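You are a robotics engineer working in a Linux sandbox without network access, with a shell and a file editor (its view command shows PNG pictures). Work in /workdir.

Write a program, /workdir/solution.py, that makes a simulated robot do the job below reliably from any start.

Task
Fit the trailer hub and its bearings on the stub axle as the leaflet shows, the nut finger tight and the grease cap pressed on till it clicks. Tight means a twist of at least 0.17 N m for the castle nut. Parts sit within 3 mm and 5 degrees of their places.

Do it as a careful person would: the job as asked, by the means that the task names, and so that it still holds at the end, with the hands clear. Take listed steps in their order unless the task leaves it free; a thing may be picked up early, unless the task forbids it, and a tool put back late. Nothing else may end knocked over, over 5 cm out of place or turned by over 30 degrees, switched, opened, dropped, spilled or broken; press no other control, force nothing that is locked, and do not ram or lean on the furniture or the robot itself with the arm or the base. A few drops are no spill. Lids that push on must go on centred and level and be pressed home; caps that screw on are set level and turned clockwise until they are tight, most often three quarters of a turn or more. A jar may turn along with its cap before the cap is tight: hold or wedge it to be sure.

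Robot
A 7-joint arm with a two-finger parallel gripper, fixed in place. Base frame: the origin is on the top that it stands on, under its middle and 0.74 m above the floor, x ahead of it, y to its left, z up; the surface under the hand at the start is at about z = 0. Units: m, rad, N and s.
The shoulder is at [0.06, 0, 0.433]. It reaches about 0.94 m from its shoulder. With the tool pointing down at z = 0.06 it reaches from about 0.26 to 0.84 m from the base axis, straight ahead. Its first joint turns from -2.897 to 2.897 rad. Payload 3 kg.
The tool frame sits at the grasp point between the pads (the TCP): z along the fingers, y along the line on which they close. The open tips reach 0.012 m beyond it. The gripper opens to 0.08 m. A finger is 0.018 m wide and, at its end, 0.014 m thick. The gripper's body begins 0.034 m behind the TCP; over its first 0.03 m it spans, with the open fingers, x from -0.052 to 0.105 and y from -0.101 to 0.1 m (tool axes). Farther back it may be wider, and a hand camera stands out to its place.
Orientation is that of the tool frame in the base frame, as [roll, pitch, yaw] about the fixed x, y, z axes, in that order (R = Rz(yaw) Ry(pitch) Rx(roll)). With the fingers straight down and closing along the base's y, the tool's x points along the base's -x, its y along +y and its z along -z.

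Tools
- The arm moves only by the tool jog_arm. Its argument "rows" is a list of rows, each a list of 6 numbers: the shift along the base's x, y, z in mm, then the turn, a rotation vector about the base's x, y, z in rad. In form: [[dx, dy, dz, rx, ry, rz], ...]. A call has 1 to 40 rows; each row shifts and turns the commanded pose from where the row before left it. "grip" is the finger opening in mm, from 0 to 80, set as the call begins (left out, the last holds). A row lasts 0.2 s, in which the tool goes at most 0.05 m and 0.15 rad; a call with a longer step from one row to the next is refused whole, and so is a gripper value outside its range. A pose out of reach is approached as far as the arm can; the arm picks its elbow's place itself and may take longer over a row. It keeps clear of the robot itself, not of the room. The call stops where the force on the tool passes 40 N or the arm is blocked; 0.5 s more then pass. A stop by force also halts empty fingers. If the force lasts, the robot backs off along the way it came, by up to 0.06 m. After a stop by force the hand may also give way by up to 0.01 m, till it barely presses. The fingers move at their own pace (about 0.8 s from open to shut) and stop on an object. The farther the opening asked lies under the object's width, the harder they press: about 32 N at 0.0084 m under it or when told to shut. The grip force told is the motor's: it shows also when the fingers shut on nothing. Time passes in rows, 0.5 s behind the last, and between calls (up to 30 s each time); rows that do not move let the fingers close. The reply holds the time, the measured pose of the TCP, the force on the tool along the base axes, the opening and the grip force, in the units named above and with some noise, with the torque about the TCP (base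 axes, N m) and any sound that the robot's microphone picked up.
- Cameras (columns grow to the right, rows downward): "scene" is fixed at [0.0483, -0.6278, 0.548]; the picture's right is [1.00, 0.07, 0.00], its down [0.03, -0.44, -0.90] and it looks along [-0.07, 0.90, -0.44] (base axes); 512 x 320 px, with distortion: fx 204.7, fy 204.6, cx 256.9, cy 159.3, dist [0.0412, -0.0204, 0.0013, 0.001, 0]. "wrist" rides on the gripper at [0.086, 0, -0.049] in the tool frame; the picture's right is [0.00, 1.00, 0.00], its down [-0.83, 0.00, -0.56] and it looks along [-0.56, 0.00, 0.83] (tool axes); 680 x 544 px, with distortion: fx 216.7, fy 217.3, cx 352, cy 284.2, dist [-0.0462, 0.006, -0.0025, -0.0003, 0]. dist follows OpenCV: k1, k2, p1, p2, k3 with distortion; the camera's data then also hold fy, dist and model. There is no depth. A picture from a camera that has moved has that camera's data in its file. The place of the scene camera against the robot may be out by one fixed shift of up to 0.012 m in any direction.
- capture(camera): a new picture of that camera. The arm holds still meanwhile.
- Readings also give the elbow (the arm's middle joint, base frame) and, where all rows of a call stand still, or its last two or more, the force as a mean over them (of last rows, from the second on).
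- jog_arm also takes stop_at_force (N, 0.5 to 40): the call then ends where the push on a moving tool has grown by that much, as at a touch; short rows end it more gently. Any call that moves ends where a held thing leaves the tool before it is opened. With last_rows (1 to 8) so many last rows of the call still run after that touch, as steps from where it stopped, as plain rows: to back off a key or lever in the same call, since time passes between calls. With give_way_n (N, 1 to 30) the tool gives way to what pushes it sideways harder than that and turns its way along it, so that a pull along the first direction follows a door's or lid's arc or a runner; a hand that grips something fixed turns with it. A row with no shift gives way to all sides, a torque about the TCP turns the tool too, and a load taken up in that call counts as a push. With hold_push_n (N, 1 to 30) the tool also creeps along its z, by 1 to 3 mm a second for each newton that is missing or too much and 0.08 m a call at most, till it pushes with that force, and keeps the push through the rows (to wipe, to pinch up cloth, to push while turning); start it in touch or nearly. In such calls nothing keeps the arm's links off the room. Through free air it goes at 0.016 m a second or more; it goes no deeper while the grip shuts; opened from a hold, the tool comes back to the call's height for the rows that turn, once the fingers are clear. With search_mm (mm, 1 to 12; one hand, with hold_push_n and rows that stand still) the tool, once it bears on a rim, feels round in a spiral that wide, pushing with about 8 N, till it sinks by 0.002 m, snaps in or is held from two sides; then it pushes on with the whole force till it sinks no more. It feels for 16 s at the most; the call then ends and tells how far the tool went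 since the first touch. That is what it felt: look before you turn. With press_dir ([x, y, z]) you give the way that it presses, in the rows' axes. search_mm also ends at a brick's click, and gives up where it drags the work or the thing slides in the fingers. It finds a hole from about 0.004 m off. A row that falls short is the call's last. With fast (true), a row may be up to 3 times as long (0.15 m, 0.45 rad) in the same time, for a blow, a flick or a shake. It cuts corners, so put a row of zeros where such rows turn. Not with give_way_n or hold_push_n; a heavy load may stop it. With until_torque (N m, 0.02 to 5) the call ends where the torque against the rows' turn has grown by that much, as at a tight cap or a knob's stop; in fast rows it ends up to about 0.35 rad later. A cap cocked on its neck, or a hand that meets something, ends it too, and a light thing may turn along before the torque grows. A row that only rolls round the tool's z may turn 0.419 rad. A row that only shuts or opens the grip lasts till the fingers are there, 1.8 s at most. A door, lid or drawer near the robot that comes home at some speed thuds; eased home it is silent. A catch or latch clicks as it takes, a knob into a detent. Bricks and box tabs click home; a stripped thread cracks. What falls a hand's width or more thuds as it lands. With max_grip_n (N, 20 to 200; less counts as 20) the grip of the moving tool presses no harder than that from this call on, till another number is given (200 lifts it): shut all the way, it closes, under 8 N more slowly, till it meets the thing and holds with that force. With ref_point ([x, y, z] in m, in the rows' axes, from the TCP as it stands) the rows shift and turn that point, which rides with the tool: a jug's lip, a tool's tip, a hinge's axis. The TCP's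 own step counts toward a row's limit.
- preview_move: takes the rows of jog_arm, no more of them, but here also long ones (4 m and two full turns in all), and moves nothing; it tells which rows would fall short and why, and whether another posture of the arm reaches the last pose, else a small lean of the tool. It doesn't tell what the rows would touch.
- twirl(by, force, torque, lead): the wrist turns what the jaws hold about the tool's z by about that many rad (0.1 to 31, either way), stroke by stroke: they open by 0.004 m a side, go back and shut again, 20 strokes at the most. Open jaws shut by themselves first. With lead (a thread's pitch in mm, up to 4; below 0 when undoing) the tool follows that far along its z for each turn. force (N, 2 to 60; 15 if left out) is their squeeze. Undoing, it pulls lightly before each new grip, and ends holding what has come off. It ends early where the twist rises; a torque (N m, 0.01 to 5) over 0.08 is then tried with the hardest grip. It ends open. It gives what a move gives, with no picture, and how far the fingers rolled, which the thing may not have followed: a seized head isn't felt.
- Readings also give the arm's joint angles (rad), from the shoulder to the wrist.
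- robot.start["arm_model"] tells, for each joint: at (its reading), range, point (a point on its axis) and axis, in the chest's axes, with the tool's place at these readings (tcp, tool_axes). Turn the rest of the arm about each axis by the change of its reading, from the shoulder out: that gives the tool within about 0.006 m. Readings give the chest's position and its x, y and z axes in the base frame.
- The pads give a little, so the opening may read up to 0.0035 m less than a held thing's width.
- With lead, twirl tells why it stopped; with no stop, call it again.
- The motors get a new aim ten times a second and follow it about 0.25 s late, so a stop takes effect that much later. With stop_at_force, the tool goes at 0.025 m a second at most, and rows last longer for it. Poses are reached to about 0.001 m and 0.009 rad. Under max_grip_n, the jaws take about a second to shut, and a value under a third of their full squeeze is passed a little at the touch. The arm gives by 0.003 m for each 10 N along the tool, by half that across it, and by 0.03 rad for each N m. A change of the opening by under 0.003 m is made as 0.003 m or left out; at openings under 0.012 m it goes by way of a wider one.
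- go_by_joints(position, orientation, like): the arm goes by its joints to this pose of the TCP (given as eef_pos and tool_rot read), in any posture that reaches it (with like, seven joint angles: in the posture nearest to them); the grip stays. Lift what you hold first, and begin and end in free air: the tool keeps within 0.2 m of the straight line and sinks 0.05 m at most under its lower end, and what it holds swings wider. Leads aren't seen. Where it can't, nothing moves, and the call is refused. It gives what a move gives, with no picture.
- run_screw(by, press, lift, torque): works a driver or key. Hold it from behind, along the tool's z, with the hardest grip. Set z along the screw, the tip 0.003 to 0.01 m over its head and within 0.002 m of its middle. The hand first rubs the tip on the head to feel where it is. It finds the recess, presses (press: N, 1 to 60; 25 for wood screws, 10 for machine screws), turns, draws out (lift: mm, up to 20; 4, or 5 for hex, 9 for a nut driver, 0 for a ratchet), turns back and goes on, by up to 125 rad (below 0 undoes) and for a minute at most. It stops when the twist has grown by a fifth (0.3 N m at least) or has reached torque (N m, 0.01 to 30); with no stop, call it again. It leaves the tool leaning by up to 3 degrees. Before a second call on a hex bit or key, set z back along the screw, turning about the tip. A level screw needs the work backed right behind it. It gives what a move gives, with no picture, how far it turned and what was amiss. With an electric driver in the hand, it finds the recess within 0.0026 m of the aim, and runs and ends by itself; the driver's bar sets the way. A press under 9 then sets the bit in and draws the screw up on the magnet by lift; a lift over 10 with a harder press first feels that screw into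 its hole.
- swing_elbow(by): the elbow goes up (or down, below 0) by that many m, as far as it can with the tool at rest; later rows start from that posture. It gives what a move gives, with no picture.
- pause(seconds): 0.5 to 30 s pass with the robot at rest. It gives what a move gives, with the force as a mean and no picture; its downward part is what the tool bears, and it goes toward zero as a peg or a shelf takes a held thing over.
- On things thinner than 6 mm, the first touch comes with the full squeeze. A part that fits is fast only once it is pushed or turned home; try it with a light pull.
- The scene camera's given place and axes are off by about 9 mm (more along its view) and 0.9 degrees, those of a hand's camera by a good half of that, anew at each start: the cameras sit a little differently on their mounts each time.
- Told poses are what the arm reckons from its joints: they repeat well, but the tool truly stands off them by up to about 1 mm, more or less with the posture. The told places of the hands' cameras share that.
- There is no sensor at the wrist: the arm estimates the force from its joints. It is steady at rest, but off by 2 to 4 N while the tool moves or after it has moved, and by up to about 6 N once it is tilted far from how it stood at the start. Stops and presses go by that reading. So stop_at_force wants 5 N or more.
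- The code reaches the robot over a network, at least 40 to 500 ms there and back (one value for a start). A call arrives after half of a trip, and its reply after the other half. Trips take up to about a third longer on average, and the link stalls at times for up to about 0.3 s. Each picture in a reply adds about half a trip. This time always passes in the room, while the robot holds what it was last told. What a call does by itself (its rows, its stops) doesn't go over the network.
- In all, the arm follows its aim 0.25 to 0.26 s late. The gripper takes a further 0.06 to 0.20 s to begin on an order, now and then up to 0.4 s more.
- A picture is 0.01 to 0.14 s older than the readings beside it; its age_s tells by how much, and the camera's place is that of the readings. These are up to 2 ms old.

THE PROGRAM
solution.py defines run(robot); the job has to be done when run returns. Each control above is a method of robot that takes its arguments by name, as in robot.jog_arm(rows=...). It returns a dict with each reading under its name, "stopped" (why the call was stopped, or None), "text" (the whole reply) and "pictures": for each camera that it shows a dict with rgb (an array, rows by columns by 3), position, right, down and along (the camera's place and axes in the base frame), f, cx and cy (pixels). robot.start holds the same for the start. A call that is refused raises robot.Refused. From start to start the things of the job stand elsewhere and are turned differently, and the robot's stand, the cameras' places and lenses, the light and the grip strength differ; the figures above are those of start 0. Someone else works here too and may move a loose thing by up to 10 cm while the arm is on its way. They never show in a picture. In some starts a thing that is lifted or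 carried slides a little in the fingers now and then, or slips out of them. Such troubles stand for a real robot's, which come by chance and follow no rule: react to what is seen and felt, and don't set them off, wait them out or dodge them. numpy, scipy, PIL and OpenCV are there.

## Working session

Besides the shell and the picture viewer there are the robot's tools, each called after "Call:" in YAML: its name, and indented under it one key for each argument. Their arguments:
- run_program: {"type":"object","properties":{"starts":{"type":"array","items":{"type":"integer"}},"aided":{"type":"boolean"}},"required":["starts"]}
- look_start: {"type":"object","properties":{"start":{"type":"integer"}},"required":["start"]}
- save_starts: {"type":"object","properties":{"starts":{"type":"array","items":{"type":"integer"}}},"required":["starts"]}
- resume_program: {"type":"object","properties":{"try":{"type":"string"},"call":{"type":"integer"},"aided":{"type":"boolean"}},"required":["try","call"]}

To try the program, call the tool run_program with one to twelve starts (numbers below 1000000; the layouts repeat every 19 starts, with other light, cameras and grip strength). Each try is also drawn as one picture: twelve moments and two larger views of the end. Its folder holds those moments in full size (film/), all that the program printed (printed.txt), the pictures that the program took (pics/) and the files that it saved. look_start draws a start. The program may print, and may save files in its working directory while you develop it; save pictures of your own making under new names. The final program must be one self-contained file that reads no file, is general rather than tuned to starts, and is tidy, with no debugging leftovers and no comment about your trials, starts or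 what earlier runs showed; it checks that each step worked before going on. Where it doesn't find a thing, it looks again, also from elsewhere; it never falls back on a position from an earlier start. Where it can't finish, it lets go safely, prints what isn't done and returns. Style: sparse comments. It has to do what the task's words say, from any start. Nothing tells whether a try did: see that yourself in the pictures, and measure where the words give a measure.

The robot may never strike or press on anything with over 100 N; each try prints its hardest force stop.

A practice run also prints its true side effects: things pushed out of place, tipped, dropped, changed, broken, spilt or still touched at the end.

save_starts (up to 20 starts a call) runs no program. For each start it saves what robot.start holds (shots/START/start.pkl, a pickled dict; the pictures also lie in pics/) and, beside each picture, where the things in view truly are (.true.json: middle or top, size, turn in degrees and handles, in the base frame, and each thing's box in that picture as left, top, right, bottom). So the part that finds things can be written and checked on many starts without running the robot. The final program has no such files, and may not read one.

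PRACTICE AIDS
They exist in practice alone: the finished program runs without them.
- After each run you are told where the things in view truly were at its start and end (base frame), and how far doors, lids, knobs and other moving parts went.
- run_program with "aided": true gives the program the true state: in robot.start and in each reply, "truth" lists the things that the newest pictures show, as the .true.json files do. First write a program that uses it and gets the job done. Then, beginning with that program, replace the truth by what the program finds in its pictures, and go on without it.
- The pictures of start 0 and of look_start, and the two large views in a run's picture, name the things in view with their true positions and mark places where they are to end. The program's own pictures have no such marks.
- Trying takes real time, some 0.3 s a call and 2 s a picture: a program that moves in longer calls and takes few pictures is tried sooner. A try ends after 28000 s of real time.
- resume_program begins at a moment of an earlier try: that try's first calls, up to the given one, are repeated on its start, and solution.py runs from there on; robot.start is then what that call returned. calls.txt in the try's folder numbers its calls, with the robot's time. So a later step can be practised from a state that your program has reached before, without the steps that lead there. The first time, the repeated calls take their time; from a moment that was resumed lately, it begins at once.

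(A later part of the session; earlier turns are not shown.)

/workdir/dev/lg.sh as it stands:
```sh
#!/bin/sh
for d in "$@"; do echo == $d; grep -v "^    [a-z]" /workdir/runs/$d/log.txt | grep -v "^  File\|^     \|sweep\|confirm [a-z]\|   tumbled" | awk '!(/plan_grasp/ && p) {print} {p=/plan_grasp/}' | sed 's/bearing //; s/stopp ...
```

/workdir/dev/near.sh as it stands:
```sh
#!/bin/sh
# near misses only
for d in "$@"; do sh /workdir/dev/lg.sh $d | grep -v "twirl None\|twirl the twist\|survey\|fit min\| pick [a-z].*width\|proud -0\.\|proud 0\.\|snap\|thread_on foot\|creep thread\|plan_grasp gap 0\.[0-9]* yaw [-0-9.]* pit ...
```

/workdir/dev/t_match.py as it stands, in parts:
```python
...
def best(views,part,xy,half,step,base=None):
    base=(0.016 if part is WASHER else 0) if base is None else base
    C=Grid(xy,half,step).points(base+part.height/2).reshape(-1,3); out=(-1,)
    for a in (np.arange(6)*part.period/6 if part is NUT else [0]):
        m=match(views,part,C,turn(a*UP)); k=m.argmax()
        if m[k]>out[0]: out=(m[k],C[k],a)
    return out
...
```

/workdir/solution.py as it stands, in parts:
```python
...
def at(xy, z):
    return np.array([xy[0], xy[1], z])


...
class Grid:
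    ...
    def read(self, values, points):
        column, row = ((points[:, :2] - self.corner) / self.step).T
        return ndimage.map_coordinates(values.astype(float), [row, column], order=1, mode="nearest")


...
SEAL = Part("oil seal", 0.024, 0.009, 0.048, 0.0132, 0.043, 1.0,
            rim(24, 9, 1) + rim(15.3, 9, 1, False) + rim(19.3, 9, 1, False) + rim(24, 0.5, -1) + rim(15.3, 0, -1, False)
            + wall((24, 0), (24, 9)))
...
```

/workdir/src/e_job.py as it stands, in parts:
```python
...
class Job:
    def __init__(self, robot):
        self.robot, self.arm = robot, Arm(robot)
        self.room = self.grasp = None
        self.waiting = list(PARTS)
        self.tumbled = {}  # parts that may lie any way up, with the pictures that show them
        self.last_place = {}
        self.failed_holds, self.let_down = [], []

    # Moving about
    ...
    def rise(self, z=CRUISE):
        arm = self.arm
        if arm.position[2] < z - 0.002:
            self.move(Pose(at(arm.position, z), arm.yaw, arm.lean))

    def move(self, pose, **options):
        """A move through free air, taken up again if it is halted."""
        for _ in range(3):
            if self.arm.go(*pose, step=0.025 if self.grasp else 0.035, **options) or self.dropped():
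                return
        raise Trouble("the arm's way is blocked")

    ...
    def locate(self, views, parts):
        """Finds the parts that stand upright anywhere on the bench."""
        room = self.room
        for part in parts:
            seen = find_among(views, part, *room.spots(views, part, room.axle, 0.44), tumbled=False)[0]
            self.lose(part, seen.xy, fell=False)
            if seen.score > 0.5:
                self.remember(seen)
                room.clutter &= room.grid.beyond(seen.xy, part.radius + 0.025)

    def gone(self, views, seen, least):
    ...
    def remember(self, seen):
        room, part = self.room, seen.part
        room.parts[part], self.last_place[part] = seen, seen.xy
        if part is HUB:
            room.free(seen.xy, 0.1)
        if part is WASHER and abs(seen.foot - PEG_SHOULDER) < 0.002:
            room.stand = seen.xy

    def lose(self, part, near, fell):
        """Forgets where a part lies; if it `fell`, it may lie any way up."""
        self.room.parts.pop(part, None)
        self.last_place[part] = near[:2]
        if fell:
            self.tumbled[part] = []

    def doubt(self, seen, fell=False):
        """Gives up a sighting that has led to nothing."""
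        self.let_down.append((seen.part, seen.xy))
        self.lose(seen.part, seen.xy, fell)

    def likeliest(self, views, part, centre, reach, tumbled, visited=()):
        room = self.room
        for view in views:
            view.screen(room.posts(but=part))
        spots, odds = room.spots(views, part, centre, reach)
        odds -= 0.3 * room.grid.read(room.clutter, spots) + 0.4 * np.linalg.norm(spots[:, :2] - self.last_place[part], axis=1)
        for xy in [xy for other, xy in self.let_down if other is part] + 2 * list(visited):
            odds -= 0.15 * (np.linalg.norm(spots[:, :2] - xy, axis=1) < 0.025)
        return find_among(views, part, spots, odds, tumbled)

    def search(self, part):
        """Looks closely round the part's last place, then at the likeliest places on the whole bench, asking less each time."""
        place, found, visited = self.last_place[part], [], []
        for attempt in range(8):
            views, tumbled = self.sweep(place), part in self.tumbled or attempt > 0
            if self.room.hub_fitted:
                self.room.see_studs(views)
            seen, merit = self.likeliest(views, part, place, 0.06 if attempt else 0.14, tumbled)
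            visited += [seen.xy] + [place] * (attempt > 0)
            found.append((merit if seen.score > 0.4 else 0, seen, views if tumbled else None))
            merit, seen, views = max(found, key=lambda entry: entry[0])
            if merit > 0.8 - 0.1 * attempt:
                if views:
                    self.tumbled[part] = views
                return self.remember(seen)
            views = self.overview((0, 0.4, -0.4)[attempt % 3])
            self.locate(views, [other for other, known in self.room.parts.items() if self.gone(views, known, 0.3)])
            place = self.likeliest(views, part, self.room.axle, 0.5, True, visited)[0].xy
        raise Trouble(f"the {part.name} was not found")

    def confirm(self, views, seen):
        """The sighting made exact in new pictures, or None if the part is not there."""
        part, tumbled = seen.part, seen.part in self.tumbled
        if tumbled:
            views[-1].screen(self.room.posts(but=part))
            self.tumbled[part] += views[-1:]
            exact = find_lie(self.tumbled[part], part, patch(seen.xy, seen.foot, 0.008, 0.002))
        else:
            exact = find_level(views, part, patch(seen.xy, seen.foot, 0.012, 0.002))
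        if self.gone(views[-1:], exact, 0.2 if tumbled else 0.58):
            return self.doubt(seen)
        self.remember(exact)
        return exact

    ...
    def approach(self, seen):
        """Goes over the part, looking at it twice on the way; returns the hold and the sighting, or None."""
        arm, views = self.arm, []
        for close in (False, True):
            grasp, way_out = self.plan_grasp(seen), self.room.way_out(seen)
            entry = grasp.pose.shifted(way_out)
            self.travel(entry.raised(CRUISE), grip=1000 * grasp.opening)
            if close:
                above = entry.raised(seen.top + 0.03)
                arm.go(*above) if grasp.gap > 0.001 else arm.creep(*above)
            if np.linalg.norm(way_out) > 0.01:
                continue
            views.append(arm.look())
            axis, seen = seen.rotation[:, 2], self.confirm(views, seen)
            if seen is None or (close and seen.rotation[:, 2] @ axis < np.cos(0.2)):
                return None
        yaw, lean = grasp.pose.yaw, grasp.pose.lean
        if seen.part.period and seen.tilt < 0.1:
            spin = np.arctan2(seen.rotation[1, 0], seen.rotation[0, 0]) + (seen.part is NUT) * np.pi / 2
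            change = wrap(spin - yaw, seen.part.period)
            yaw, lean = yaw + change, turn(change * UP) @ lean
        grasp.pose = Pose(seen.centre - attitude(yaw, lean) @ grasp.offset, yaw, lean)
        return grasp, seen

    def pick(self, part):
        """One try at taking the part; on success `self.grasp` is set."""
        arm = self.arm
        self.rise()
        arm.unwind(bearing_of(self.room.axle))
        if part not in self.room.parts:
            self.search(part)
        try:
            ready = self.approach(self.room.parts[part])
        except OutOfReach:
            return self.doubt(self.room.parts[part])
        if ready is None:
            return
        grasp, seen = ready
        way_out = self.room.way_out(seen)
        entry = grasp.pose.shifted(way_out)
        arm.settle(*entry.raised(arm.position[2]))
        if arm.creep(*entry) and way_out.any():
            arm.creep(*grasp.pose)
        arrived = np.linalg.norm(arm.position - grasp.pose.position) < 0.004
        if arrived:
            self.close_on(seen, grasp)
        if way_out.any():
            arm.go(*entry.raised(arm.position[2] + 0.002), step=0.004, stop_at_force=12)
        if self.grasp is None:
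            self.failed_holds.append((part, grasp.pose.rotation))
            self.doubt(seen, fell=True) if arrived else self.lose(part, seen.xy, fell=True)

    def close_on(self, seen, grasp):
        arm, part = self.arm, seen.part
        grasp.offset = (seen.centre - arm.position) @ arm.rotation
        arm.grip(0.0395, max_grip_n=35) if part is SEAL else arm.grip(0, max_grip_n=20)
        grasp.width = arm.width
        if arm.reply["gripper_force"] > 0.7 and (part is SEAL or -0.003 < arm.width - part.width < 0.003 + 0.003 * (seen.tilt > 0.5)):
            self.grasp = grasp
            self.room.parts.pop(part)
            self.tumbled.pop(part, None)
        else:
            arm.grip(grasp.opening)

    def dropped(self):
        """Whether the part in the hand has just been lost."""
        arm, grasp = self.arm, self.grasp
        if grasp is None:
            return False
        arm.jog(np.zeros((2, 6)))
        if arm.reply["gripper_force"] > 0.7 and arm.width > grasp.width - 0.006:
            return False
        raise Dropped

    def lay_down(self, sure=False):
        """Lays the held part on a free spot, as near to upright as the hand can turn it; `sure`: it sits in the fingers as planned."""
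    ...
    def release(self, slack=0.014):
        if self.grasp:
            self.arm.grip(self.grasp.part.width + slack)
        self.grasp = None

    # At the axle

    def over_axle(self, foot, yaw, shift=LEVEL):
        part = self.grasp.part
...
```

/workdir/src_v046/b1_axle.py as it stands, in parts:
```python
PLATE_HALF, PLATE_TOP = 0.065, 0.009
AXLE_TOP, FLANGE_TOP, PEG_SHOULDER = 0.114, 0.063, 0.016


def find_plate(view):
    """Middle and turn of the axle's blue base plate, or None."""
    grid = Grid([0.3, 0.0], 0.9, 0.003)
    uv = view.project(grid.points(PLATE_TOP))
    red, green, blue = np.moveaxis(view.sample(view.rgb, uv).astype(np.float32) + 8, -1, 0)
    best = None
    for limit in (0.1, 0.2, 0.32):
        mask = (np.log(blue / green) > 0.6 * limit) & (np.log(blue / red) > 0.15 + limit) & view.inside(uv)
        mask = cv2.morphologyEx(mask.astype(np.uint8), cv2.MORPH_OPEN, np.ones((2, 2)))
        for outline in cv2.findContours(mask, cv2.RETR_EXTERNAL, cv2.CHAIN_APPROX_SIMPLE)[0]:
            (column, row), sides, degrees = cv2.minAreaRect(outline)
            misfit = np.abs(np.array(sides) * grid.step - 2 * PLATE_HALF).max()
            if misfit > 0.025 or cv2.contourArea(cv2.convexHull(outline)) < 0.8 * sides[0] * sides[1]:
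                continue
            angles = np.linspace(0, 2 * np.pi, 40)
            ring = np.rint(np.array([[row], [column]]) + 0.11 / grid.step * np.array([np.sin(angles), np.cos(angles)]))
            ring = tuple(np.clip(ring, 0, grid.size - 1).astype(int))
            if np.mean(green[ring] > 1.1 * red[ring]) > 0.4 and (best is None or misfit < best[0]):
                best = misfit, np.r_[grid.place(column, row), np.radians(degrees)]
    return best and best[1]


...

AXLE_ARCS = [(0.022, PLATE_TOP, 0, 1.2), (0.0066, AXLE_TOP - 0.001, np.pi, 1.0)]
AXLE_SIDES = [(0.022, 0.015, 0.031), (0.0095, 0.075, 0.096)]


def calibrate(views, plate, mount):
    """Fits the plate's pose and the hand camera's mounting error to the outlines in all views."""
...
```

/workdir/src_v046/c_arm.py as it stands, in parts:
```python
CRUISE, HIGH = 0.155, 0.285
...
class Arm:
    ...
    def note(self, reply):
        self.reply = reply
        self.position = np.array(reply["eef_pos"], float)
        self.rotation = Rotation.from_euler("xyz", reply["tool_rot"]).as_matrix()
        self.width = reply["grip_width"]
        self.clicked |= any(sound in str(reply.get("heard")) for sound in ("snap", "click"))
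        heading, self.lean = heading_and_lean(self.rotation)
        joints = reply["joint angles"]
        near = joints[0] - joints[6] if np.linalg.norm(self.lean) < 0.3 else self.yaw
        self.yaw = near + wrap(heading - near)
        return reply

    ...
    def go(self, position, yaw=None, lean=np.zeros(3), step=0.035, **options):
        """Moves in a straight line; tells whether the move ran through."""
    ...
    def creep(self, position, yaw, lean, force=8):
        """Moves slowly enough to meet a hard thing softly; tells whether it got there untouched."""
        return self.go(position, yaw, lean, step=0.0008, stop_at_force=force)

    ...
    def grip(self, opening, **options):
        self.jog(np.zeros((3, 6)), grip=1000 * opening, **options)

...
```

Call:
run_program:
  starts: [127,128,129,130,131,132,133,134,135,136,137,138]
  aided: true

```text
start 127: the program ran to its end; ended at 706 s after 258 calls; force stops 1, the hardest at 40 N; side effects: none; picture: runs/046_start127/film.png
truly, at the start (base frame, m): hub oil seal middle [0.301, 0.628, 0.005], turned -65.0 degrees; large taper bearing middle [0.162, 0.678, 0.008], turned 170.0 degrees; trailer hub middle [0.17, 0.32, 0.03], turned 148.0 degrees; small taper bearing middle [0.16, 0.601, 0.007], turned 8.0 degrees; thrust washer middle [0.25, 0.698, 0.018], turned -90.0 degrees; castle nut middle [0.123, 0.778, 0.008], turned 164.0 degrees; grease cap middle [0.085, 0.557, 0.018], turned 25.0 degrees
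truly, at the end (base frame, m): trailer hub middle [0.186, 0.5, 0.065], turned 148.0 degrees; grease cap middle [0.186, 0.5, 0.105], turned 25.0 degrees; hub leaflet middle [0.478, 0.547, 0.133], turned -91.0 degrees
Done: the hub is fitted, the nut is tight and the cap is on.

start 128: the program ran to its end; ended at 859 s after 296 calls; force stops 0; side effects: none; picture: runs/046_start128/film.png
truly, at the start (base frame, m): hub oil seal middle [0.102, 0.347, 0.005], turned -17.0 degrees; large taper bearing middle [0.419, 0.549, 0.008], turned 43.0 degrees; trailer hub middle [0.23, 0.154, 0.03], turned 143.0 degrees; small taper bearing middle [0.275, 0.477, 0.007], turned 30.0 degrees; thrust washer middle [0.3, 0.548, 0.018], turned -90.0 degrees; castle nut middle [0.353, 0.601, 0.008], turned -168.0 degrees; grease cap middle [0.185, 0.612, 0.018], turned 151.0 degrees
truly, at the end (base frame, m): trailer hub middle [0.235, 0.35, 0.065], turned 143.0 degrees; grease cap middle [0.235, 0.35, 0.105], turned 151.0 degrees; hub leaflet middle [0.503, 0.232, 0.133], turned -83.0 degrees
Done: the hub is fitted, the nut is tight and the cap is on.

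start 129: the program ran to its end; ended at 678 s after 225 calls; force stops 0; side effects: none; picture: runs/046_start129/film.png
truly, at the start (base frame, m): hub oil seal middle [0.437, -0.207, 0.005], turned 104.0 degrees; large taper bearing middle [0.524, -0.199, 0.008], turned -119.0 degrees; trailer hub middle [0.058, -0.304, 0.03], turned -165.0 degrees; small taper bearing middle [0.617, -0.276, 0.007], turned 176.0 degrees; thrust washer middle [0.498, -0.3, 0.018], turned 180.0 degrees; castle nut middle [0.452, -0.339, 0.008], turned 105.0 degrees; grease cap middle [0.36, -0.379, 0.018], turned -103.0 degrees; hub leaflet middle [0.319, -0.577, 0.133], turned 179.0 degrees
truly, at the end (base frame, m): trailer hub middle [0.3, -0.235, 0.065], turned -165.0 degrees; grease cap middle [0.3, -0.235, 0.105], turned -104.0 degrees; hub leaflet middle [0.319, -0.577, 0.133], turned 179.0 degrees
Done: the hub is fitted, the nut is tight and the cap is on.

start 130: the program ran to its end; ended at 794 s after 288 calls; force stops 1, the hardest at 40 N; side effects: none; picture: runs/046_start130/film.png
truly, at the start (base frame, m): hub oil seal middle [0.687, 0.128, 0.005], turned 117.0 degrees; large taper bearing middle [0.704, 0.329, 0.008], turned -176.0 degrees; trailer hub middle [0.294, -0.007, 0.03], turned -20.0 degrees; small taper bearing middle [0.586, 0.285, 0.007], turned 33.0 degrees; thrust washer middle [0.635, 0.211, 0.018], turned -135.0 degrees; castle nut middle [0.559, 0.207, 0.008], turned -171.0 degrees; grease cap middle [0.488, -0.008, 0.018], turned 84.0 degrees; hub leaflet middle [0.649, -0.144, 0.133], turned -132.0 degrees
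truly, at the end (base frame, m): trailer hub middle [0.449, 0.117, 0.065], turned -20.0 degrees; grease cap middle [0.449, 0.117, 0.105], turned 85.0 degrees; hub leaflet middle [0.649, -0.144, 0.133], turned -132.0 degrees
Done: the hub is fitted, the nut is tight and the cap is on.

start 131: the program ran to its end; ended at 683 s after 230 calls; force stops 0; side effects: none; picture: runs/046_start131/film.png
truly, at the start (base frame, m): hub oil seal middle [0.603, 0.345, 0.005], turned -141.0 degrees; large taper bearing middle [0.448, 0.336, 0.008], turned -10.0 degrees; trailer hub middle [0.335, 0.093, 0.03], turned -121.0 degrees; small taper bearing middle [0.565, 0.037, 0.007], turned -72.0 degrees; thrust washer middle [0.706, 0.281, 0.018], turned -135.0 degrees; castle nut middle [0.442, 0.444, 0.008], turned -113.0 degrees; grease cap middle [0.638, 0.109, 0.018], turned 11.0 degrees; maxi fuse middle [0.174, -0.243, 0.025], turned -135.0 degrees; hub leaflet middle [0.78, -0.032, 0.133], turned -135.0 degrees
truly, at the end (base frame, m): trailer hub middle [0.519, 0.187, 0.065], turned -121.0 degrees; grease cap middle [0.519, 0.187, 0.105], turned 12.0 degrees; hub leaflet middle [0.78, -0.032, 0.133], turned -135.0 degrees
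Done: the hub is fitted, the nut is tight and the cap is on.

start 132: the program ran to its end; ended at 670 s after 253 calls; force stops 0; side effects: none; picture: runs/046_start132/film.png
truly, at the start (base frame, m): hub oil seal middle [0.478, -0.056, 0.005], turned 128.0 degrees; large taper bearing middle [0.689, -0.376, 0.008], turned -50.0 degrees; trailer hub middle [0.24, -0.14, 0.03], turned 93.0 degrees; small taper bearing middle [0.646, -0.174, 0.007], turned -128.0 degrees; thrust washer middle [0.648, -0.3, 0.018], turned 180.0 degrees; castle nut middle [0.355, -0.116, 0.008], turned 148.0 degrees; grease cap middle [0.241, -0.276, 0.018], turned 1.0 degrees
truly, at the end (base frame, m): trailer hub middle [0.45, -0.235, 0.065], turned 93.0 degrees; grease cap middle [0.45, -0.235, 0.105], turned 1.0 degrees; hub leaflet middle [0.442, -0.549, 0.133], turned -179.0 degrees
Done: the hub is fitted, the nut is tight and the cap is on.

start 133: the program ran to its end; ended at 861 s after 279 calls; force stops 0; side effects: none; picture: runs/046_start133/film.png
truly, at the start (base frame, m): hub oil seal middle [0.353, 0.057, 0.005], turned 88.0 degrees; large taper bearing middle [0.541, 0.377, 0.008], turned -127.0 degrees; trailer hub middle [0.313, -0.081, 0.03], turned 121.0 degrees; small taper bearing middle [0.585, 0.269, 0.007], turned -119.0 degrees; thrust washer middle [0.635, 0.211, 0.018], turned -135.0 degrees; castle nut middle [0.442, 0.253, 0.008], turned 60.0 degrees; grease cap middle [0.705, 0.323, 0.018], turned -92.0 degrees; hub leaflet middle [0.693, -0.012, 0.133], turned -131.0 degrees
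truly, at the end (base frame, m): trailer hub middle [0.449, 0.116, 0.065], turned 122.0 degrees; grease cap middle [0.449, 0.116, 0.105], turned -92.0 degrees; hub leaflet middle [0.693, -0.012, 0.133], turned -131.0 degrees
Done: the hub is fitted, the nut is tight and the cap is on.

start 134: the program ran to its end; ended at 732 s after 287 calls; force stops 0; side effects: none; picture: runs/046_start134/film.png
truly, at the start (base frame, m): hub oil seal middle [0.585, 0.483, 0.005], turned -87.0 degrees; large taper bearing middle [0.566, 0.326, 0.008], turned 165.0 degrees; trailer hub middle [0.439, 0.038, 0.03], turned -153.0 degrees; small taper bearing middle [0.616, 0.265, 0.007], turned -81.0 degrees; thrust washer middle [0.706, 0.281, 0.018], turned -135.0 degrees; castle nut middle [0.813, 0.266, 0.008], turned -23.0 degrees; grease cap middle [0.639, 0.076, 0.018], turned -5.0 degrees
truly, at the end (base frame, m): trailer hub middle [0.52, 0.187, 0.065], turned -153.0 degrees; grease cap middle [0.52, 0.187, 0.105], turned 5.0 degrees; hub leaflet middle [0.793, -0.009, 0.133], turned -138.0 degrees
Done: the hub is fitted, the nut is tight and the cap is on.

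start 135: the program ran to its end; ended at 679 s after 230 calls; force stops 0; side effects: none; picture: runs/046_start135/film.png
truly, at the start (base frame, m): hub oil seal middle [0.773, 0.267, 0.005], turned -64.0 degrees; large taper bearing middle [0.464, 0.411, 0.008], turned -132.0 degrees; trailer hub middle [0.375, 0.122, 0.03], turned -67.0 degrees; small taper bearing middle [0.69, 0.223, 0.007], turned 137.0 degrees; thrust washer middle [0.706, 0.352, 0.018], turned -135.0 degrees; castle nut middle [0.553, 0.096, 0.008], turned -63.0 degrees; grease cap middle [0.605, 0.427, 0.018], turned 80.0 degrees
truly, at the end (base frame, m): trailer hub middle [0.52, 0.258, 0.065], turned -67.0 degrees; grease cap middle [0.52, 0.258, 0.105], turned 80.0 degrees; hub leaflet middle [0.675, -0.015, 0.133], turned -135.0 degrees
Done: the hub is fitted, the nut is tight and the cap is on.

start 136: the program ran to its end; ended at 731 s after 246 calls; force stops 1, the hardest at 40 N; side effects: none; picture: runs/046_start136/film.png
truly, at the start (base frame, m): hub oil seal middle [0.527, -0.042, 0.005], turned 29.0 degrees; large taper bearing middle [0.596, -0.175, 0.008], turned -54.0 degrees; trailer hub middle [0.176, -0.186, 0.03], turned 116.0 degrees; small taper bearing middle [0.459, -0.324, 0.007], turned 56.0 degrees; thrust washer middle [0.548, -0.25, 0.018], turned 180.0 degrees; castle nut middle [0.454, -0.216, 0.008], turned -142.0 degrees; grease cap middle [0.469, -0.135, 0.018], turned 132.0 degrees; hub leaflet middle [0.309, -0.478, 0.133], turned 176.0 degrees
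truly, at the end (base frame, m): trailer hub middle [0.35, -0.185, 0.065], turned 116.0 degrees; grease cap middle [0.35, -0.185, 0.105], turned 112.0 degrees; hub leaflet middle [0.309, -0.478, 0.133], turned 176.0 degrees
Done: the hub is fitted, the nut is tight and the cap is on.

start 137: the program ran to its end; ended at 734 s after 229 calls; force stops 0; side effects: none; picture: runs/046_start137/film.png
truly, at the start (base frame, m): hub oil seal middle [0.386, -0.047, 0.005], turned -132.0 degrees; large taper bearing middle [0.546, 0.001, 0.008], turned -116.0 degrees; trailer hub middle [0.231, -0.213, 0.03], turned -130.0 degrees; small taper bearing middle [0.381, -0.309, 0.007], turned 23.0 degrees; thrust washer middle [0.548, -0.25, 0.018], turned 180.0 degrees; castle nut middle [0.508, -0.201, 0.008], turned 67.0 degrees; grease cap middle [0.489, -0.321, 0.018], turned 0.0 degrees; hub leaflet middle [0.258, -0.514, 0.133], turned -178.0 degrees
truly, at the end (base frame, m): trailer hub middle [0.351, -0.185, 0.065], turned -130.0 degrees; grease cap middle [0.351, -0.185, 0.105], turned 0.0 degrees; hub leaflet middle [0.258, -0.514, 0.133], turned -178.0 degrees
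Done: the hub is fitted, the nut is tight and the cap is on.

start 138: the program ran to its end; ended at 716 s after 249 calls; force stops 0; side effects: none; picture: runs/046_start138/film.png
truly, at the start (base frame, m): hub oil seal middle [0.415, 0.355, 0.005], turned 108.0 degrees; large taper bearing middle [0.634, 0.252, 0.008], turned 124.0 degrees; trailer hub middle [0.254, -0.073, 0.03], turned -108.0 degrees; small taper bearing middle [0.384, 0.238, 0.007], turned -163.0 degrees; thrust washer middle [0.6, 0.175, 0.018], turned -135.0 degrees; castle nut middle [0.443, -0.03, 0.008], turned -67.0 degrees; grease cap middle [0.52, 0.126, 0.018], turned 150.0 degrees; hub leaflet middle [0.598, -0.133, 0.133], turned -149.0 degrees
truly, at the end (base frame, m): trailer hub middle [0.414, 0.081, 0.065], turned -108.0 degrees; grease cap middle [0.414, 0.081, 0.105], turned 146.0 degrees; hub leaflet middle [0.598, -0.133, 0.133], turned -149.0 degrees
Done: the hub is fitted, the nut is tight and the cap is on.
```

```bash
cd /workdir && rm -rf src_v046 && cp -r src src_v046 && python dev/seats.py runs/046_start1* 2>&1 | tail -15; cat dev/seats.py | head -20; bash dev/near.sh runs/046_start1* 2>&1 | cut -c1-200 | head -60
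```

```text
Traceback (most recent call last):
  File "/workdir/dev/seats.py", line 5, in <module>
    S=pickle.load(open(f'/workdir/runs/{r}/shots.pkl','rb')); T={}
                  ~~~~^^^^^^^^^^^^^^^^^^^^^^^^^^^^^^^^^^^^^
FileNotFoundError: [Errno 2] No such file or directory: '/workdir/runs/runs/046_start127/shots.pkl'
import sys; sys.path.insert(0,'/workdir/dev')
from data import *
Z=dict(zip(NAMES,(.0385,.052,.065,.091,.1,.1095,.105)))
for r in sys.argv[1:]:
    S=pickle.load(open(f'/workdir/runs/{r}/shots.pkl','rb')); T={}
    for s in S:
        for t in s.get('truth') or []:
            if t['name'] in Z and NAMES.index(t['name'])<NAMES.index(s['part']): T[t['name']]=t
    print(r,' '.join('%s:%s'%(n.split()[-2][:5],'%+.0f/%d'%(1000*(T[n]['centre'][2]-Z[n]),T[n]['tilt']) if n in T else '?') for n in NAMES[:6]))
grep: /workdir/runs/runs/046_start127/log.txt: No such file or directory
== runs/046_start127
grep: /workdir/runs/runs/046_start128/log.txt: No such file or directory
== runs/046_start128
grep: /workdir/runs/runs/046_start129/log.txt: No such file or directory
== runs/046_start129
grep: /workdir/runs/runs/046_start130/log.txt: No such file or directory
== runs/046_start130
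grep: /workdir/runs/runs/046_start131/log.txt: No such file or directory
== runs/046_start131
grep: /workdir/runs/runs/046_start132/log.txt: No such file or directory
== runs/046_start132
grep: /workdir/runs/runs/046_start133/log.txt: No such file or directory
== runs/046_start133
grep: /workdir/runs/runs/046_start134/log.txt: No such file or directory
== runs/046_start134
grep: /workdir/runs/runs/046_start135/log.txt: No such file or directory
== runs/046_start135
grep: /workdir/runs/runs/046_start136/log.txt: No such file or directory
== runs/046_start136
grep: /workdir/runs/runs/046_start137/log.txt: No such file or directory
== runs/046_start137
grep: /workdir/runs/runs/046_start138/log.txt: No such file or directory
== runs/046_start138
```

```bash
cd /workdir && R=$(cd runs; ls -d 046_*) && python dev/seats.py $R 2>&1 | tail -15; bash dev/near.sh $R 2>&1 | cut -c1-200 | head -80
```

```text
046_start127 oil:+1/0 taper:+0/0 trail:+0/0 taper:+0/0 thrus:+0/0 castl:-1/0
046_start128 oil:+1/0 taper:+0/0 trail:+0/0 taper:+0/0 thrus:+0/0 castl:-1/0
046_start129 oil:+1/0 taper:+0/0 trail:+0/0 taper:+0/0 thrus:+0/0 castl:-1/0
046_start130 oil:+1/0 taper:+0/0 trail:+0/0 taper:+0/0 thrus:+0/0 castl:-1/0
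046_start131 oil:+1/0 taper:+0/0 trail:+0/0 taper:+0/0 thrus:+0/0 castl:-1/0
046_start132 oil:+1/0 taper:+0/0 trail:+0/0 taper:+0/0 thrus:+0/0 castl:-1/0
046_start133 oil:+1/0 taper:+0/0 trail:+0/0 taper:+0/0 thrus:+0/0 castl:-1/0
046_start134 oil:+1/0 taper:+0/0 trail:+0/0 taper:+0/0 thrus:+0/0 castl:-1/0
046_start135 oil:+1/0 taper:+0/0 trail:+0/0 taper:+0/0 thrus:+0/0 castl:-1/0
046_start136 oil:+1/0 taper:+0/0 trail:+0/0 taper:+0/0 thrus:+0/0 castl:-1/0
046_start137 oil:+1/0 taper:+0/0 trail:+0/0 taper:+0/0 thrus:+0/0 castl:-1/0
046_start138 oil:+1/0 taper:+0/0 trail:+0/0 taper:+0/0 thrus:+0/0 castl:-1/0
== 046_start127
406 lay_down [0.105 0.699] lean 0.18
419 L 1.34 castle nut sc 0.99 tilt 0 at [0.105, 0.7, 0.008] err [-0.2, -0.1, -0.5] tt 0
  ! 455.9 force at 40 N 
== 046_start128
127 press 5.3
139 press 2.9
150 press 6.7
  ! 355.5 slip [0.276 0.476 0.115] 0.0175
375 L 1.35 small sc 1.01 tilt 0 at [0.284, 0.469, 0.007] err [1.0, -0.5, 0.0] tt 0
404 confirm None
404 pick FAILED small bearing
423 L 1.35 small sc 1.03 tilt 0 at [0.231, 0.493, 0.007] err [0.4, -0.0, 0.0] tt 0
== 046_start129
== 046_start130
  ! 327.9 force at 40 N 
414 pick FAILED castle nut
433 L 1.46 castle nut sc 1.14 tilt 0 at [0.488, 0.211, 0.008] err [-0.7, 0.7, -0.5] tt 0
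433 plan_grasp gap 0.017 yaw 0.28 pitch -0.79 lean 0.79 open 14 depth 9
495 lay_down [0.489 0.317] lean 0.79
516 L 1.39 castle nut sc 1.04 tilt 0 at [0.49, 0.317, 0.008] err [-0.2, 0.2, -0.5] tt 0
== 046_start131
== 046_start132
267 confirm None
267 pick FAILED small bearing
287 L 1.30 small sc 0.98 tilt 0 at [0.584, -0.193, 0.007] err [-0.9, 0.5, 0.0] tt 0
== 046_start133
247 confirm None
247 pick FAILED hub
273 L 1.62 hub sc 1.30 tilt 0 at [0.356, -0.151, 0.03] err [1.3, -1.6, 0.0] tt 0
464 plan_grasp gap 0.010 yaw 1.01 pitch -0.52 lean 0.52 open 14 depth 9
522 lay_down [0.529 0.315] lean 0.35
544 L 1.39 castle nut sc 1.04 tilt 0 at [0.529, 0.316, 0.008] err [-0.2, -1.4, -0.5] tt 0
== 046_start134
126 press 5.0
139 press 2.4
442 lay_down [0.64  0.387] lean 0.35
454 L 1.37 castle nut sc 1.02 tilt 0 at [0.641, 0.387, 0.008] err [0.8, -0.6, -0.5] tt 0
== 046_start135
== 046_start136
  ! 214.0 force at 40 N 
419 confirm None
419 pick FAILED castle nut
436 L 1.37 castle nut sc 1.05 tilt 0 at [0.428, -0.28, 0.008] err [-0.3, -0.5, -0.5] tt 0
== 046_start137
== 046_start138
355 plan_grasp gap -0.009 yaw -0.57 pitch -0.26 lean 0.26 open 14 depth 8
428 lay_down [0.493 0.281] lean 0.26
440 L 1.40 castle nut sc 1.05 tilt 0 at [0.493, 0.28, 0.008] err [-0.4, -0.5, -0.5] tt 0
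```

```bash
cd /workdir && awk '$1>=380 && $1<=540 || /creep/' runs/046_start130/log.txt | cut -c1-220 | tail -25; echo; tail -22 runs/046_start138/log.txt | cut -c1-220; echo; tail -26 runs/046_start136/log.txt | cut -c1-200
```

```text
   creep thread_on False [-0.2 -0.5 21.5] 0.1076 [-3.5, -1.1, 0.9]
   creep thread_on False [ 0.2 -0.6 13.8] 0.1099 [-3.0, -1.5, 2.6]
396 confirm castle nut sc 1.23 tilt 0 at [0.558, 0.207, 0.008] err [-0.7, -0.1, -0.5] true tilt 0
414 pick FAILED castle nut
433 sweep [0.558 0.206 0.154] [ 1.   0.6 -0.6  2.2  0.6  0.5  1.1]
433 likeliest merit 1.46 castle nut sc 1.14 tilt 0 at [0.488, 0.211, 0.008] err [-0.7, 0.7, -0.5] true tilt 0
433 plan_grasp gap 0.017 yaw 0.28 pitch -0.79 lean 0.79 open 14 depth 9
451 plan_grasp gap 0.016 yaw 0.26 pitch -0.79 lean 0.79 open 14 depth 9
457 confirm castle nut sc 1.31 tilt 0 at [0.489, 0.211, 0.008] err [-0.4, 0.7, -0.5] true tilt 0
473 pick castle nut width 0.0234 force 18.8 offset [-2.9  0.2  8.9]
495 lay_down [0.489 0.317] lean 0.79
516 sweep [0.488 0.317 0.154] [ 0.3  0.5  0.3  2.2 -0.4  0.4 -2.7]
516 likeliest merit 1.39 castle nut sc 1.04 tilt 0 at [0.49, 0.317, 0.008] err [-0.2, 0.2, -0.5] true tilt 0
527 confirm castle nut sc 1.22 tilt 0 at [0.49, 0.317, 0.007] err [-0.4, 0.2, -0.5] true tilt 0
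539 pick castle nut width 0.0238 force 19.0 offset [-0.1 -0.1  5.9]
   creep thread_on False [ 0.8 -0.6 22.1] 0.1255 [-2.6, -1.2, 0.0]
   creep thread_on False [-0.   0.6 13.2] 0.1132 [-2.7, -1.1, 2.4]

395 confirm castle nut sc 1.16 tilt 0 at [0.443, -0.031, 0.008] err [-0.2, -1.0, -0.5] true tilt 0
408 pick castle nut width 0.0238 force 21.1 offset [-0.3 -0.   7.7]
428 lay_down [0.493 0.281] lean 0.26
440 sweep [0.493 0.281 0.156] [ 0.3  0.4  0.3  2.3 -0.3  0.4 -2.8]
440 likeliest merit 1.40 castle nut sc 1.05 tilt 0 at [0.493, 0.28, 0.008] err [-0.4, -0.5, -0.5] true tilt 0
452 confirm castle nut sc 1.12 tilt 0 at [0.492, 0.281, 0.008] err [-0.7, -0.3, -0.5] true tilt 0
463 pick castle nut width 0.0238 force 17.3 offset [-0.2  0.2  5.5]
   creep thread_on False [ 0.1  0.  20.9] 0.1239 [-1.5, 1.4, 2.8]
474 thread_on foot 0.1109
  twirl None 20.595 0.1192
  twirl None 15.708 0.1156
  twirl the twist at the wrist rose to 1.518 0.1151
  twirl the twist at the wrist rose to 0.017 0.1149
651 press_home castle nut proud -0.2
651 plan_grasp gap 0.006 yaw 3.22 pitch 0.09 lean 0.09 open 14 depth 7
660 plan_grasp gap 0.006 yaw 3.22 pitch 0.09 lean 0.09 open 14 depth 7
663 confirm grease cap sc 0.93 tilt 0 at [0.519, 0.125, 0.018] err [-0.9, -0.5, 0.0] true tilt 0
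680 pick grease cap width 0.0507 force 18.0 offset [-1.  -0.5  5.5]
   creep thread_on False [-0.2 -0.2 13.4] 0.1118 [1.9, 1.3, 2.5]
698 thread_on foot 0.0884
  ~ 712.4 snap
714 press_home grease cap proud 0.4

366 confirm washer sc 0.94 tilt 0 at [0.548, -0.25, 0.018] err [-0.0, -0.2, 0.0] true tilt 0
377 pick washer width 0.0334 force 17.6 offset [-0.1  0.1  7.4]
   creep thread_on False [ 0.4  0.2 15. ] 0.1104 [-2.6, -0.8, 0.5]
391 thread_on foot 0.1010
405 press_home washer proud 0.3
405 plan_grasp gap 0.006 yaw 2.73 pitch 0.35 lean 0.35 open 14 depth 8
415 plan_grasp gap 0.006 yaw 2.75 pitch 0.35 lean 0.35 open 14 depth 8
419 confirm None
419 pick FAILED castle nut
436 sweep [ 0.452 -0.216  0.155] [ 0.4  0.5 -0.8  2.5  0.9  0.5  0.9]
436 likeliest merit 1.37 castle nut sc 1.05 tilt 0 at [0.428, -0.28, 0.008] err [-0.3, -0.5, -0.5] true tilt 0
454 confirm castle nut sc 1.15 tilt 0 at [0.428, -0.281, 0.008] err [-0.3, -0.7, -0.5] true tilt 0
470 pick castle nut width 0.0236 force 18.4 offset [-0.2  0.6  4.9]
   creep thread_on False [-0.1  0.3 21.2] 0.1236 [-0.9, -1.5, 1.0]
483 thread_on foot 0.1112
  twirl None 21.118 0.1185
  twirl None 15.708 0.1148
  twirl the twist at the wrist rose to 0.559 0.1143
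  twirl the twist at the wrist rose to 0.017 0.1144
662 press_home castle nut proud 0.1
674 confirm grease cap sc 0.87 tilt 0 at [0.468, -0.136, 0.018] err [-0.8, -0.7, 0.0] true tilt 0
690 pick grease cap width 0.0509 force 17.9 offset [-0.3 -0.1  7.2]
   creep thread_on False [-0.1  0.5 13.1] 0.1133 [-1.4, -0.9, -0.4]
710 thread_on foot 0.0881
  ~ 726.8 snap
729 press_home grease cap proud 0.5
```

View /workdir/runs/046_start138/film.png

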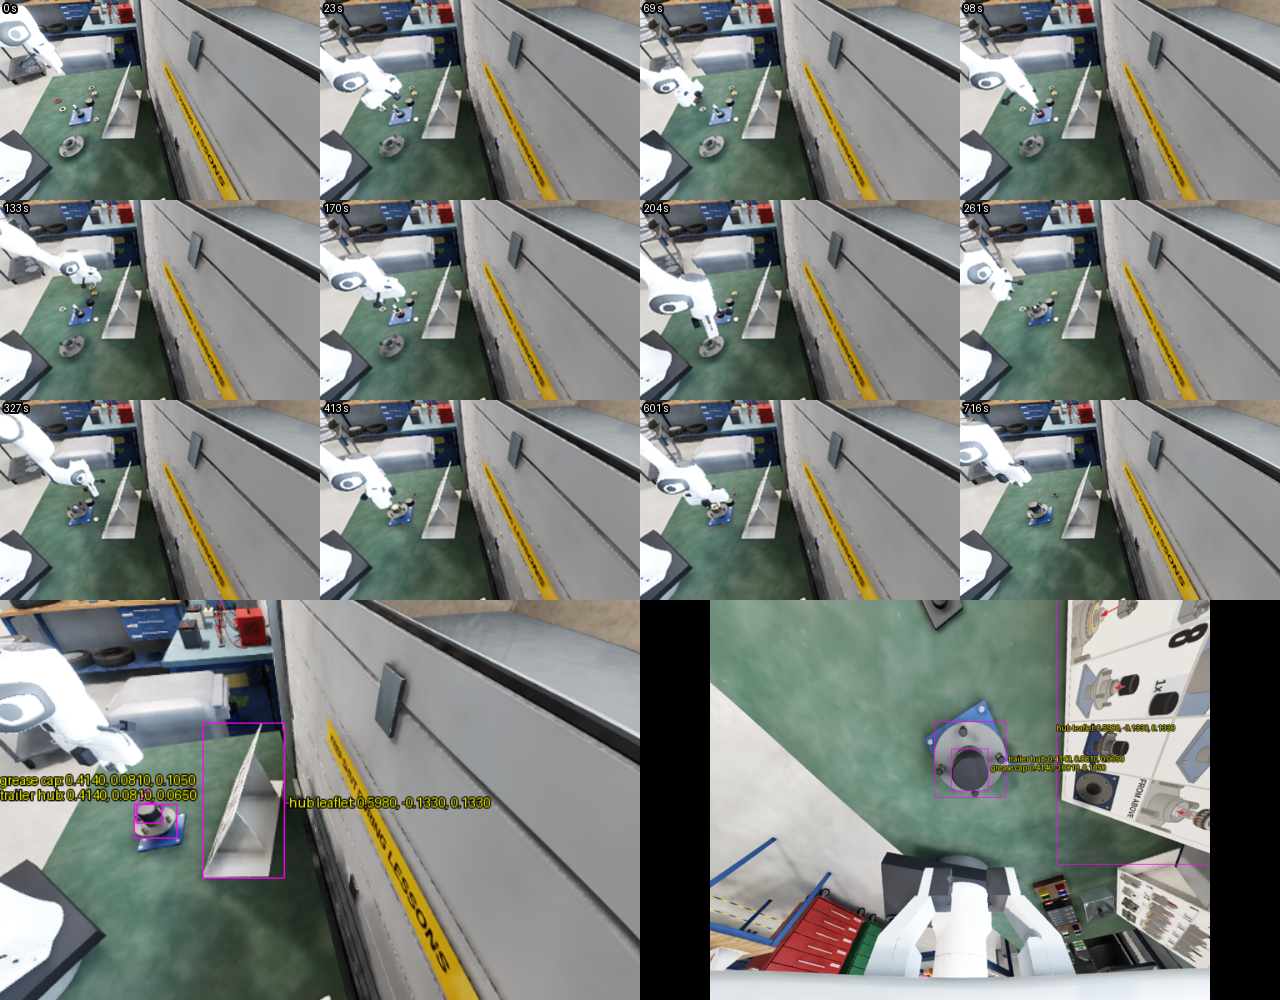

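```bash
cd /workdir && python - <<'E'
def sub(p, *pairs):
    s = open(p).read()
    for old, new in pairs:
        assert s.count(old) == 1, (p, old, s.count(old))
        s = s.replace(old, new)
    open(p, 'w').write(s)

sub('src/b1_axle.py',
('''AXLE_ARCS = [(0.022, PLATE_TOP, 0, 1.2), (0.0066, AXLE_TOP - 0.001, np.pi, 1.0)]
AXLE_SIDES = [(0.022, 0.015, 0.031), (0.0095, 0.075, 0.096)]


''', ''),
('''AXLE_TOP, FLANGE_TOP, PEG_SHOULDER = 0.114, 0.063, 0.016
''', '''AXLE_TOP, FLANGE_TOP, PEG_SHOULDER = 0.114, 0.063, 0.016
AXLE_ARCS = [(0.022, PLATE_TOP, 0, 1.2), (0.0066, AXLE_TOP - 0.001, np.pi, 1.0)]
AXLE_SIDES = [(0.022, 0.015, 0.031), (0.0095, 0.075, 0.096)]
'''),
('''    return best and best[1]
''', '''    return best[1] if best else None
'''))

sub('src/e_job.py',
('''                arm.go(*above) if grasp.gap > 0.001 else arm.creep(*above)
''', '''                descend = arm.go if grasp.gap > 0.001 else arm.creep
                descend(*above)
'''),
('''            self.doubt(seen, fell=True) if arrived else self.lose(part, seen.xy, fell=True)
''', '''            if arrived:
                self.doubt(seen, fell=True)
            else:
                self.lose(part, seen.xy, fell=True)
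'''),
('''        arm.grip(0.0395, max_grip_n=35) if part is SEAL else arm.grip(0, max_grip_n=20)
        grasp.width = arm.width
        if arm.reply["gripper_force"] > 0.7 and (''', '''        if part is SEAL:
            arm.grip(0.0395, max_grip_n=35)
        else:
            arm.grip(0, max_grip_n=20)
        grasp.width = arm.width
        if arm.squeezing and ('''),
('''        if arm.reply["gripper_force"] > 0.7 and arm.width > grasp.width - 0.006:
            return False
        raise Dropped
''', '''        if not arm.squeezing or arm.width <= grasp.width - 0.006:
            raise Dropped
'''),
('''    def dropped(self):
        """Whether the part in the hand has just been lost."""
        arm, grasp = self.arm, self.grasp
        if grasp is None:
            return False
''', '''    def check_hold(self):
        arm, grasp = self.arm, self.grasp
        if grasp is None:
            return
'''),
('''            if self.arm.go(*pose, step=0.025 if self.grasp else 0.035, **options) or self.dropped():
                return
''', '''            if self.arm.go(*pose, step=0.025 if self.grasp else 0.035, **options):
                return
            self.check_hold()
'''),
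('''            self.dropped()
''', '''            self.check_hold()
'''),
('''            return self.doubt(seen)
''', '''            self.doubt(seen)
            return None
'''),
('''                return self.remember(seen)
''', '''                self.remember(seen)
                return
'''),
('''            return self.doubt(self.room.parts[part])
''', '''            self.doubt(self.room.parts[part])
            return
'''),
('''        try:
            if self.grasp:
                self.lay_down()
        except (Trouble, Dropped, self.robot.Refused):
            self.release()
        self.arm.go(at(self.arm.position, max(self.arm.position[2], HIGH)), None, self.arm.lean)
''', '''        arm = self.arm
        if self.grasp:
            with suppress(Trouble, Dropped, self.robot.Refused):
                self.lay_down()
        if arm.squeezing:
            arm.grip(min(arm.width + 0.014, 0.08))
        arm.go(at(arm.position, max(arm.position[2], HIGH)), None, arm.lean)
'''),
('''        self.failed_holds, self.let_down = [], []
''', '''        self.failed_holds, self.false_leads = [], []
'''),
('self.let_down.append(', 'self.false_leads.append('),
('in self.let_down if', 'in self.false_leads if'),
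)
sub('src/c_arm.py',
('''        self.width = reply["grip_width"]
''', '''        self.width, self.squeezing = reply["grip_width"], reply["gripper_force"] > 0.7
'''))
E
cat src/*.py > solution.py && cat > /tmp/unused.py <<'E'
import ast, re, collections
s = open('/workdir/solution.py').read(); t = ast.parse(s)
names = []
for n in ast.walk(t):
    if isinstance(n, (ast.FunctionDef, ast.ClassDef)): names.append(n.name)
    if isinstance(n, ast.Name) and isinstance(n.ctx, ast.Store): names.append(n.id)
    if isinstance(n, ast.Attribute) and isinstance(n.ctx, ast.Store): names.append(n.attr)
    if isinstance(n, ast.alias): names.append(n.asname or n.name)
loads = collections.Counter([n.id for n in ast.walk(t) if isinstance(n, ast.Name) and isinstance(n.ctx, ast.Load)] + [n.attr for n in ast.walk(t) if isinstance(n, ast.Attribute) and isinstance(n.ctx, ast.Load)])
print('unused', sorted({n for n in names if not loads[n]}))
for f in ast.walk(t):
    if isinstance(f, ast.FunctionDef):
        st = {n.id for n in ast.walk(f) if isinstance(n, ast.Name) and isinstance(n.ctx, ast.Store)} | {a.arg for a in f.args.args}
        ld = {n.id for n in ast.walk(f) if isinstance(n, ast.Name) and isinstance(n.ctx, ast.Load)}
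        if st - ld - {'_', 'self'}: print(f.name, st - ld)
print('longest', max(map(len, s.splitlines())), 'lines', s.count('\n'))
E
python /tmp/unused.py; grep -n "#" solution.py; grep -n "truth\|open(\|pickle\|print(" solution.py; grep -n "dropped()\|let_down" dev/*.py | head
```

```text
unused ['_', '__init__', '__iter__']
longest 145 lines 1259
250:# A shape is a table of edge points in mm: place, tangent, the two surfaces' normals, and 1 if it shows only in profile.
335:        # Edges that run one way more than the part's own do are no sign of it.
711:# The leans at which the hand's camera and its back come down to the bench, and the utmost lean.
713:# The finger opening and the force with which each part is pressed home.
758:        self.tumbled = {}  # parts that may lie any way up, with the pictures that show them
762:    # Moving about
800:    # Looking
939:    # Taking and laying down
1063:        # Bearings tip over onto their narrow ends; the nut and the cap rest on their sides halfway.
1094:    # At the axle
1170:            # A cocked part is levelled by pressing near its rim.
1252:            print("Done: the hub is fitted, the nut is tight and the cap is on.")
1254:            print(f"Stopped: {trouble}. Not fitted: {', '.join(part.name for part in self.waiting)}.")
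dev/drops.py:39:        except Episode: job.failed_holds, job.let_down = [], []; continue
dev/faults.py:19:        LOG('  FAULT mid', part.name, (arm.position[:2] - self.room.axle).round(3)); arm.grip(part.width + 0.012); self.dropped()
dev/faults.py:22:        LOG('  FAULT axle', part.name); arm.grip(part.width + 0.012); self.dropped()
dev/last_solution.py:712:        self.failed_holds, self.let_down = [], []
dev/last_solution.py:735:            if self.arm.go(*pose, step=0.025 if self.grasp else 0.035, **options) or self.dropped():
dev/last_solution.py:832:        self.let_down.append((seen.part, seen.xy))
dev/last_solution.py:839:        for other, xy in self.let_down:
dev/last_solution.py:855:                self.let_down.append((part, place))
dev/last_solution.py:1009:            self.dropped()
dev/last_solution.py:1249:        LOG('  FAULT mid', part.name, (arm.position[:2] - self.room.axle).round(3)); arm.grip(part.width + 0.012); self.dropped()
```

```bash
cd /workdir && sed -i 's/job.let_down/job.false_leads/' dev/drops.py && sed -i 's/self.dropped()/self.check_hold()/' dev/faults.py && cat src/*.py > solution.py && md5sum solution.py
```

```text
91d9fb79a6d02e0746023c8b98f48e12  solution.py
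```

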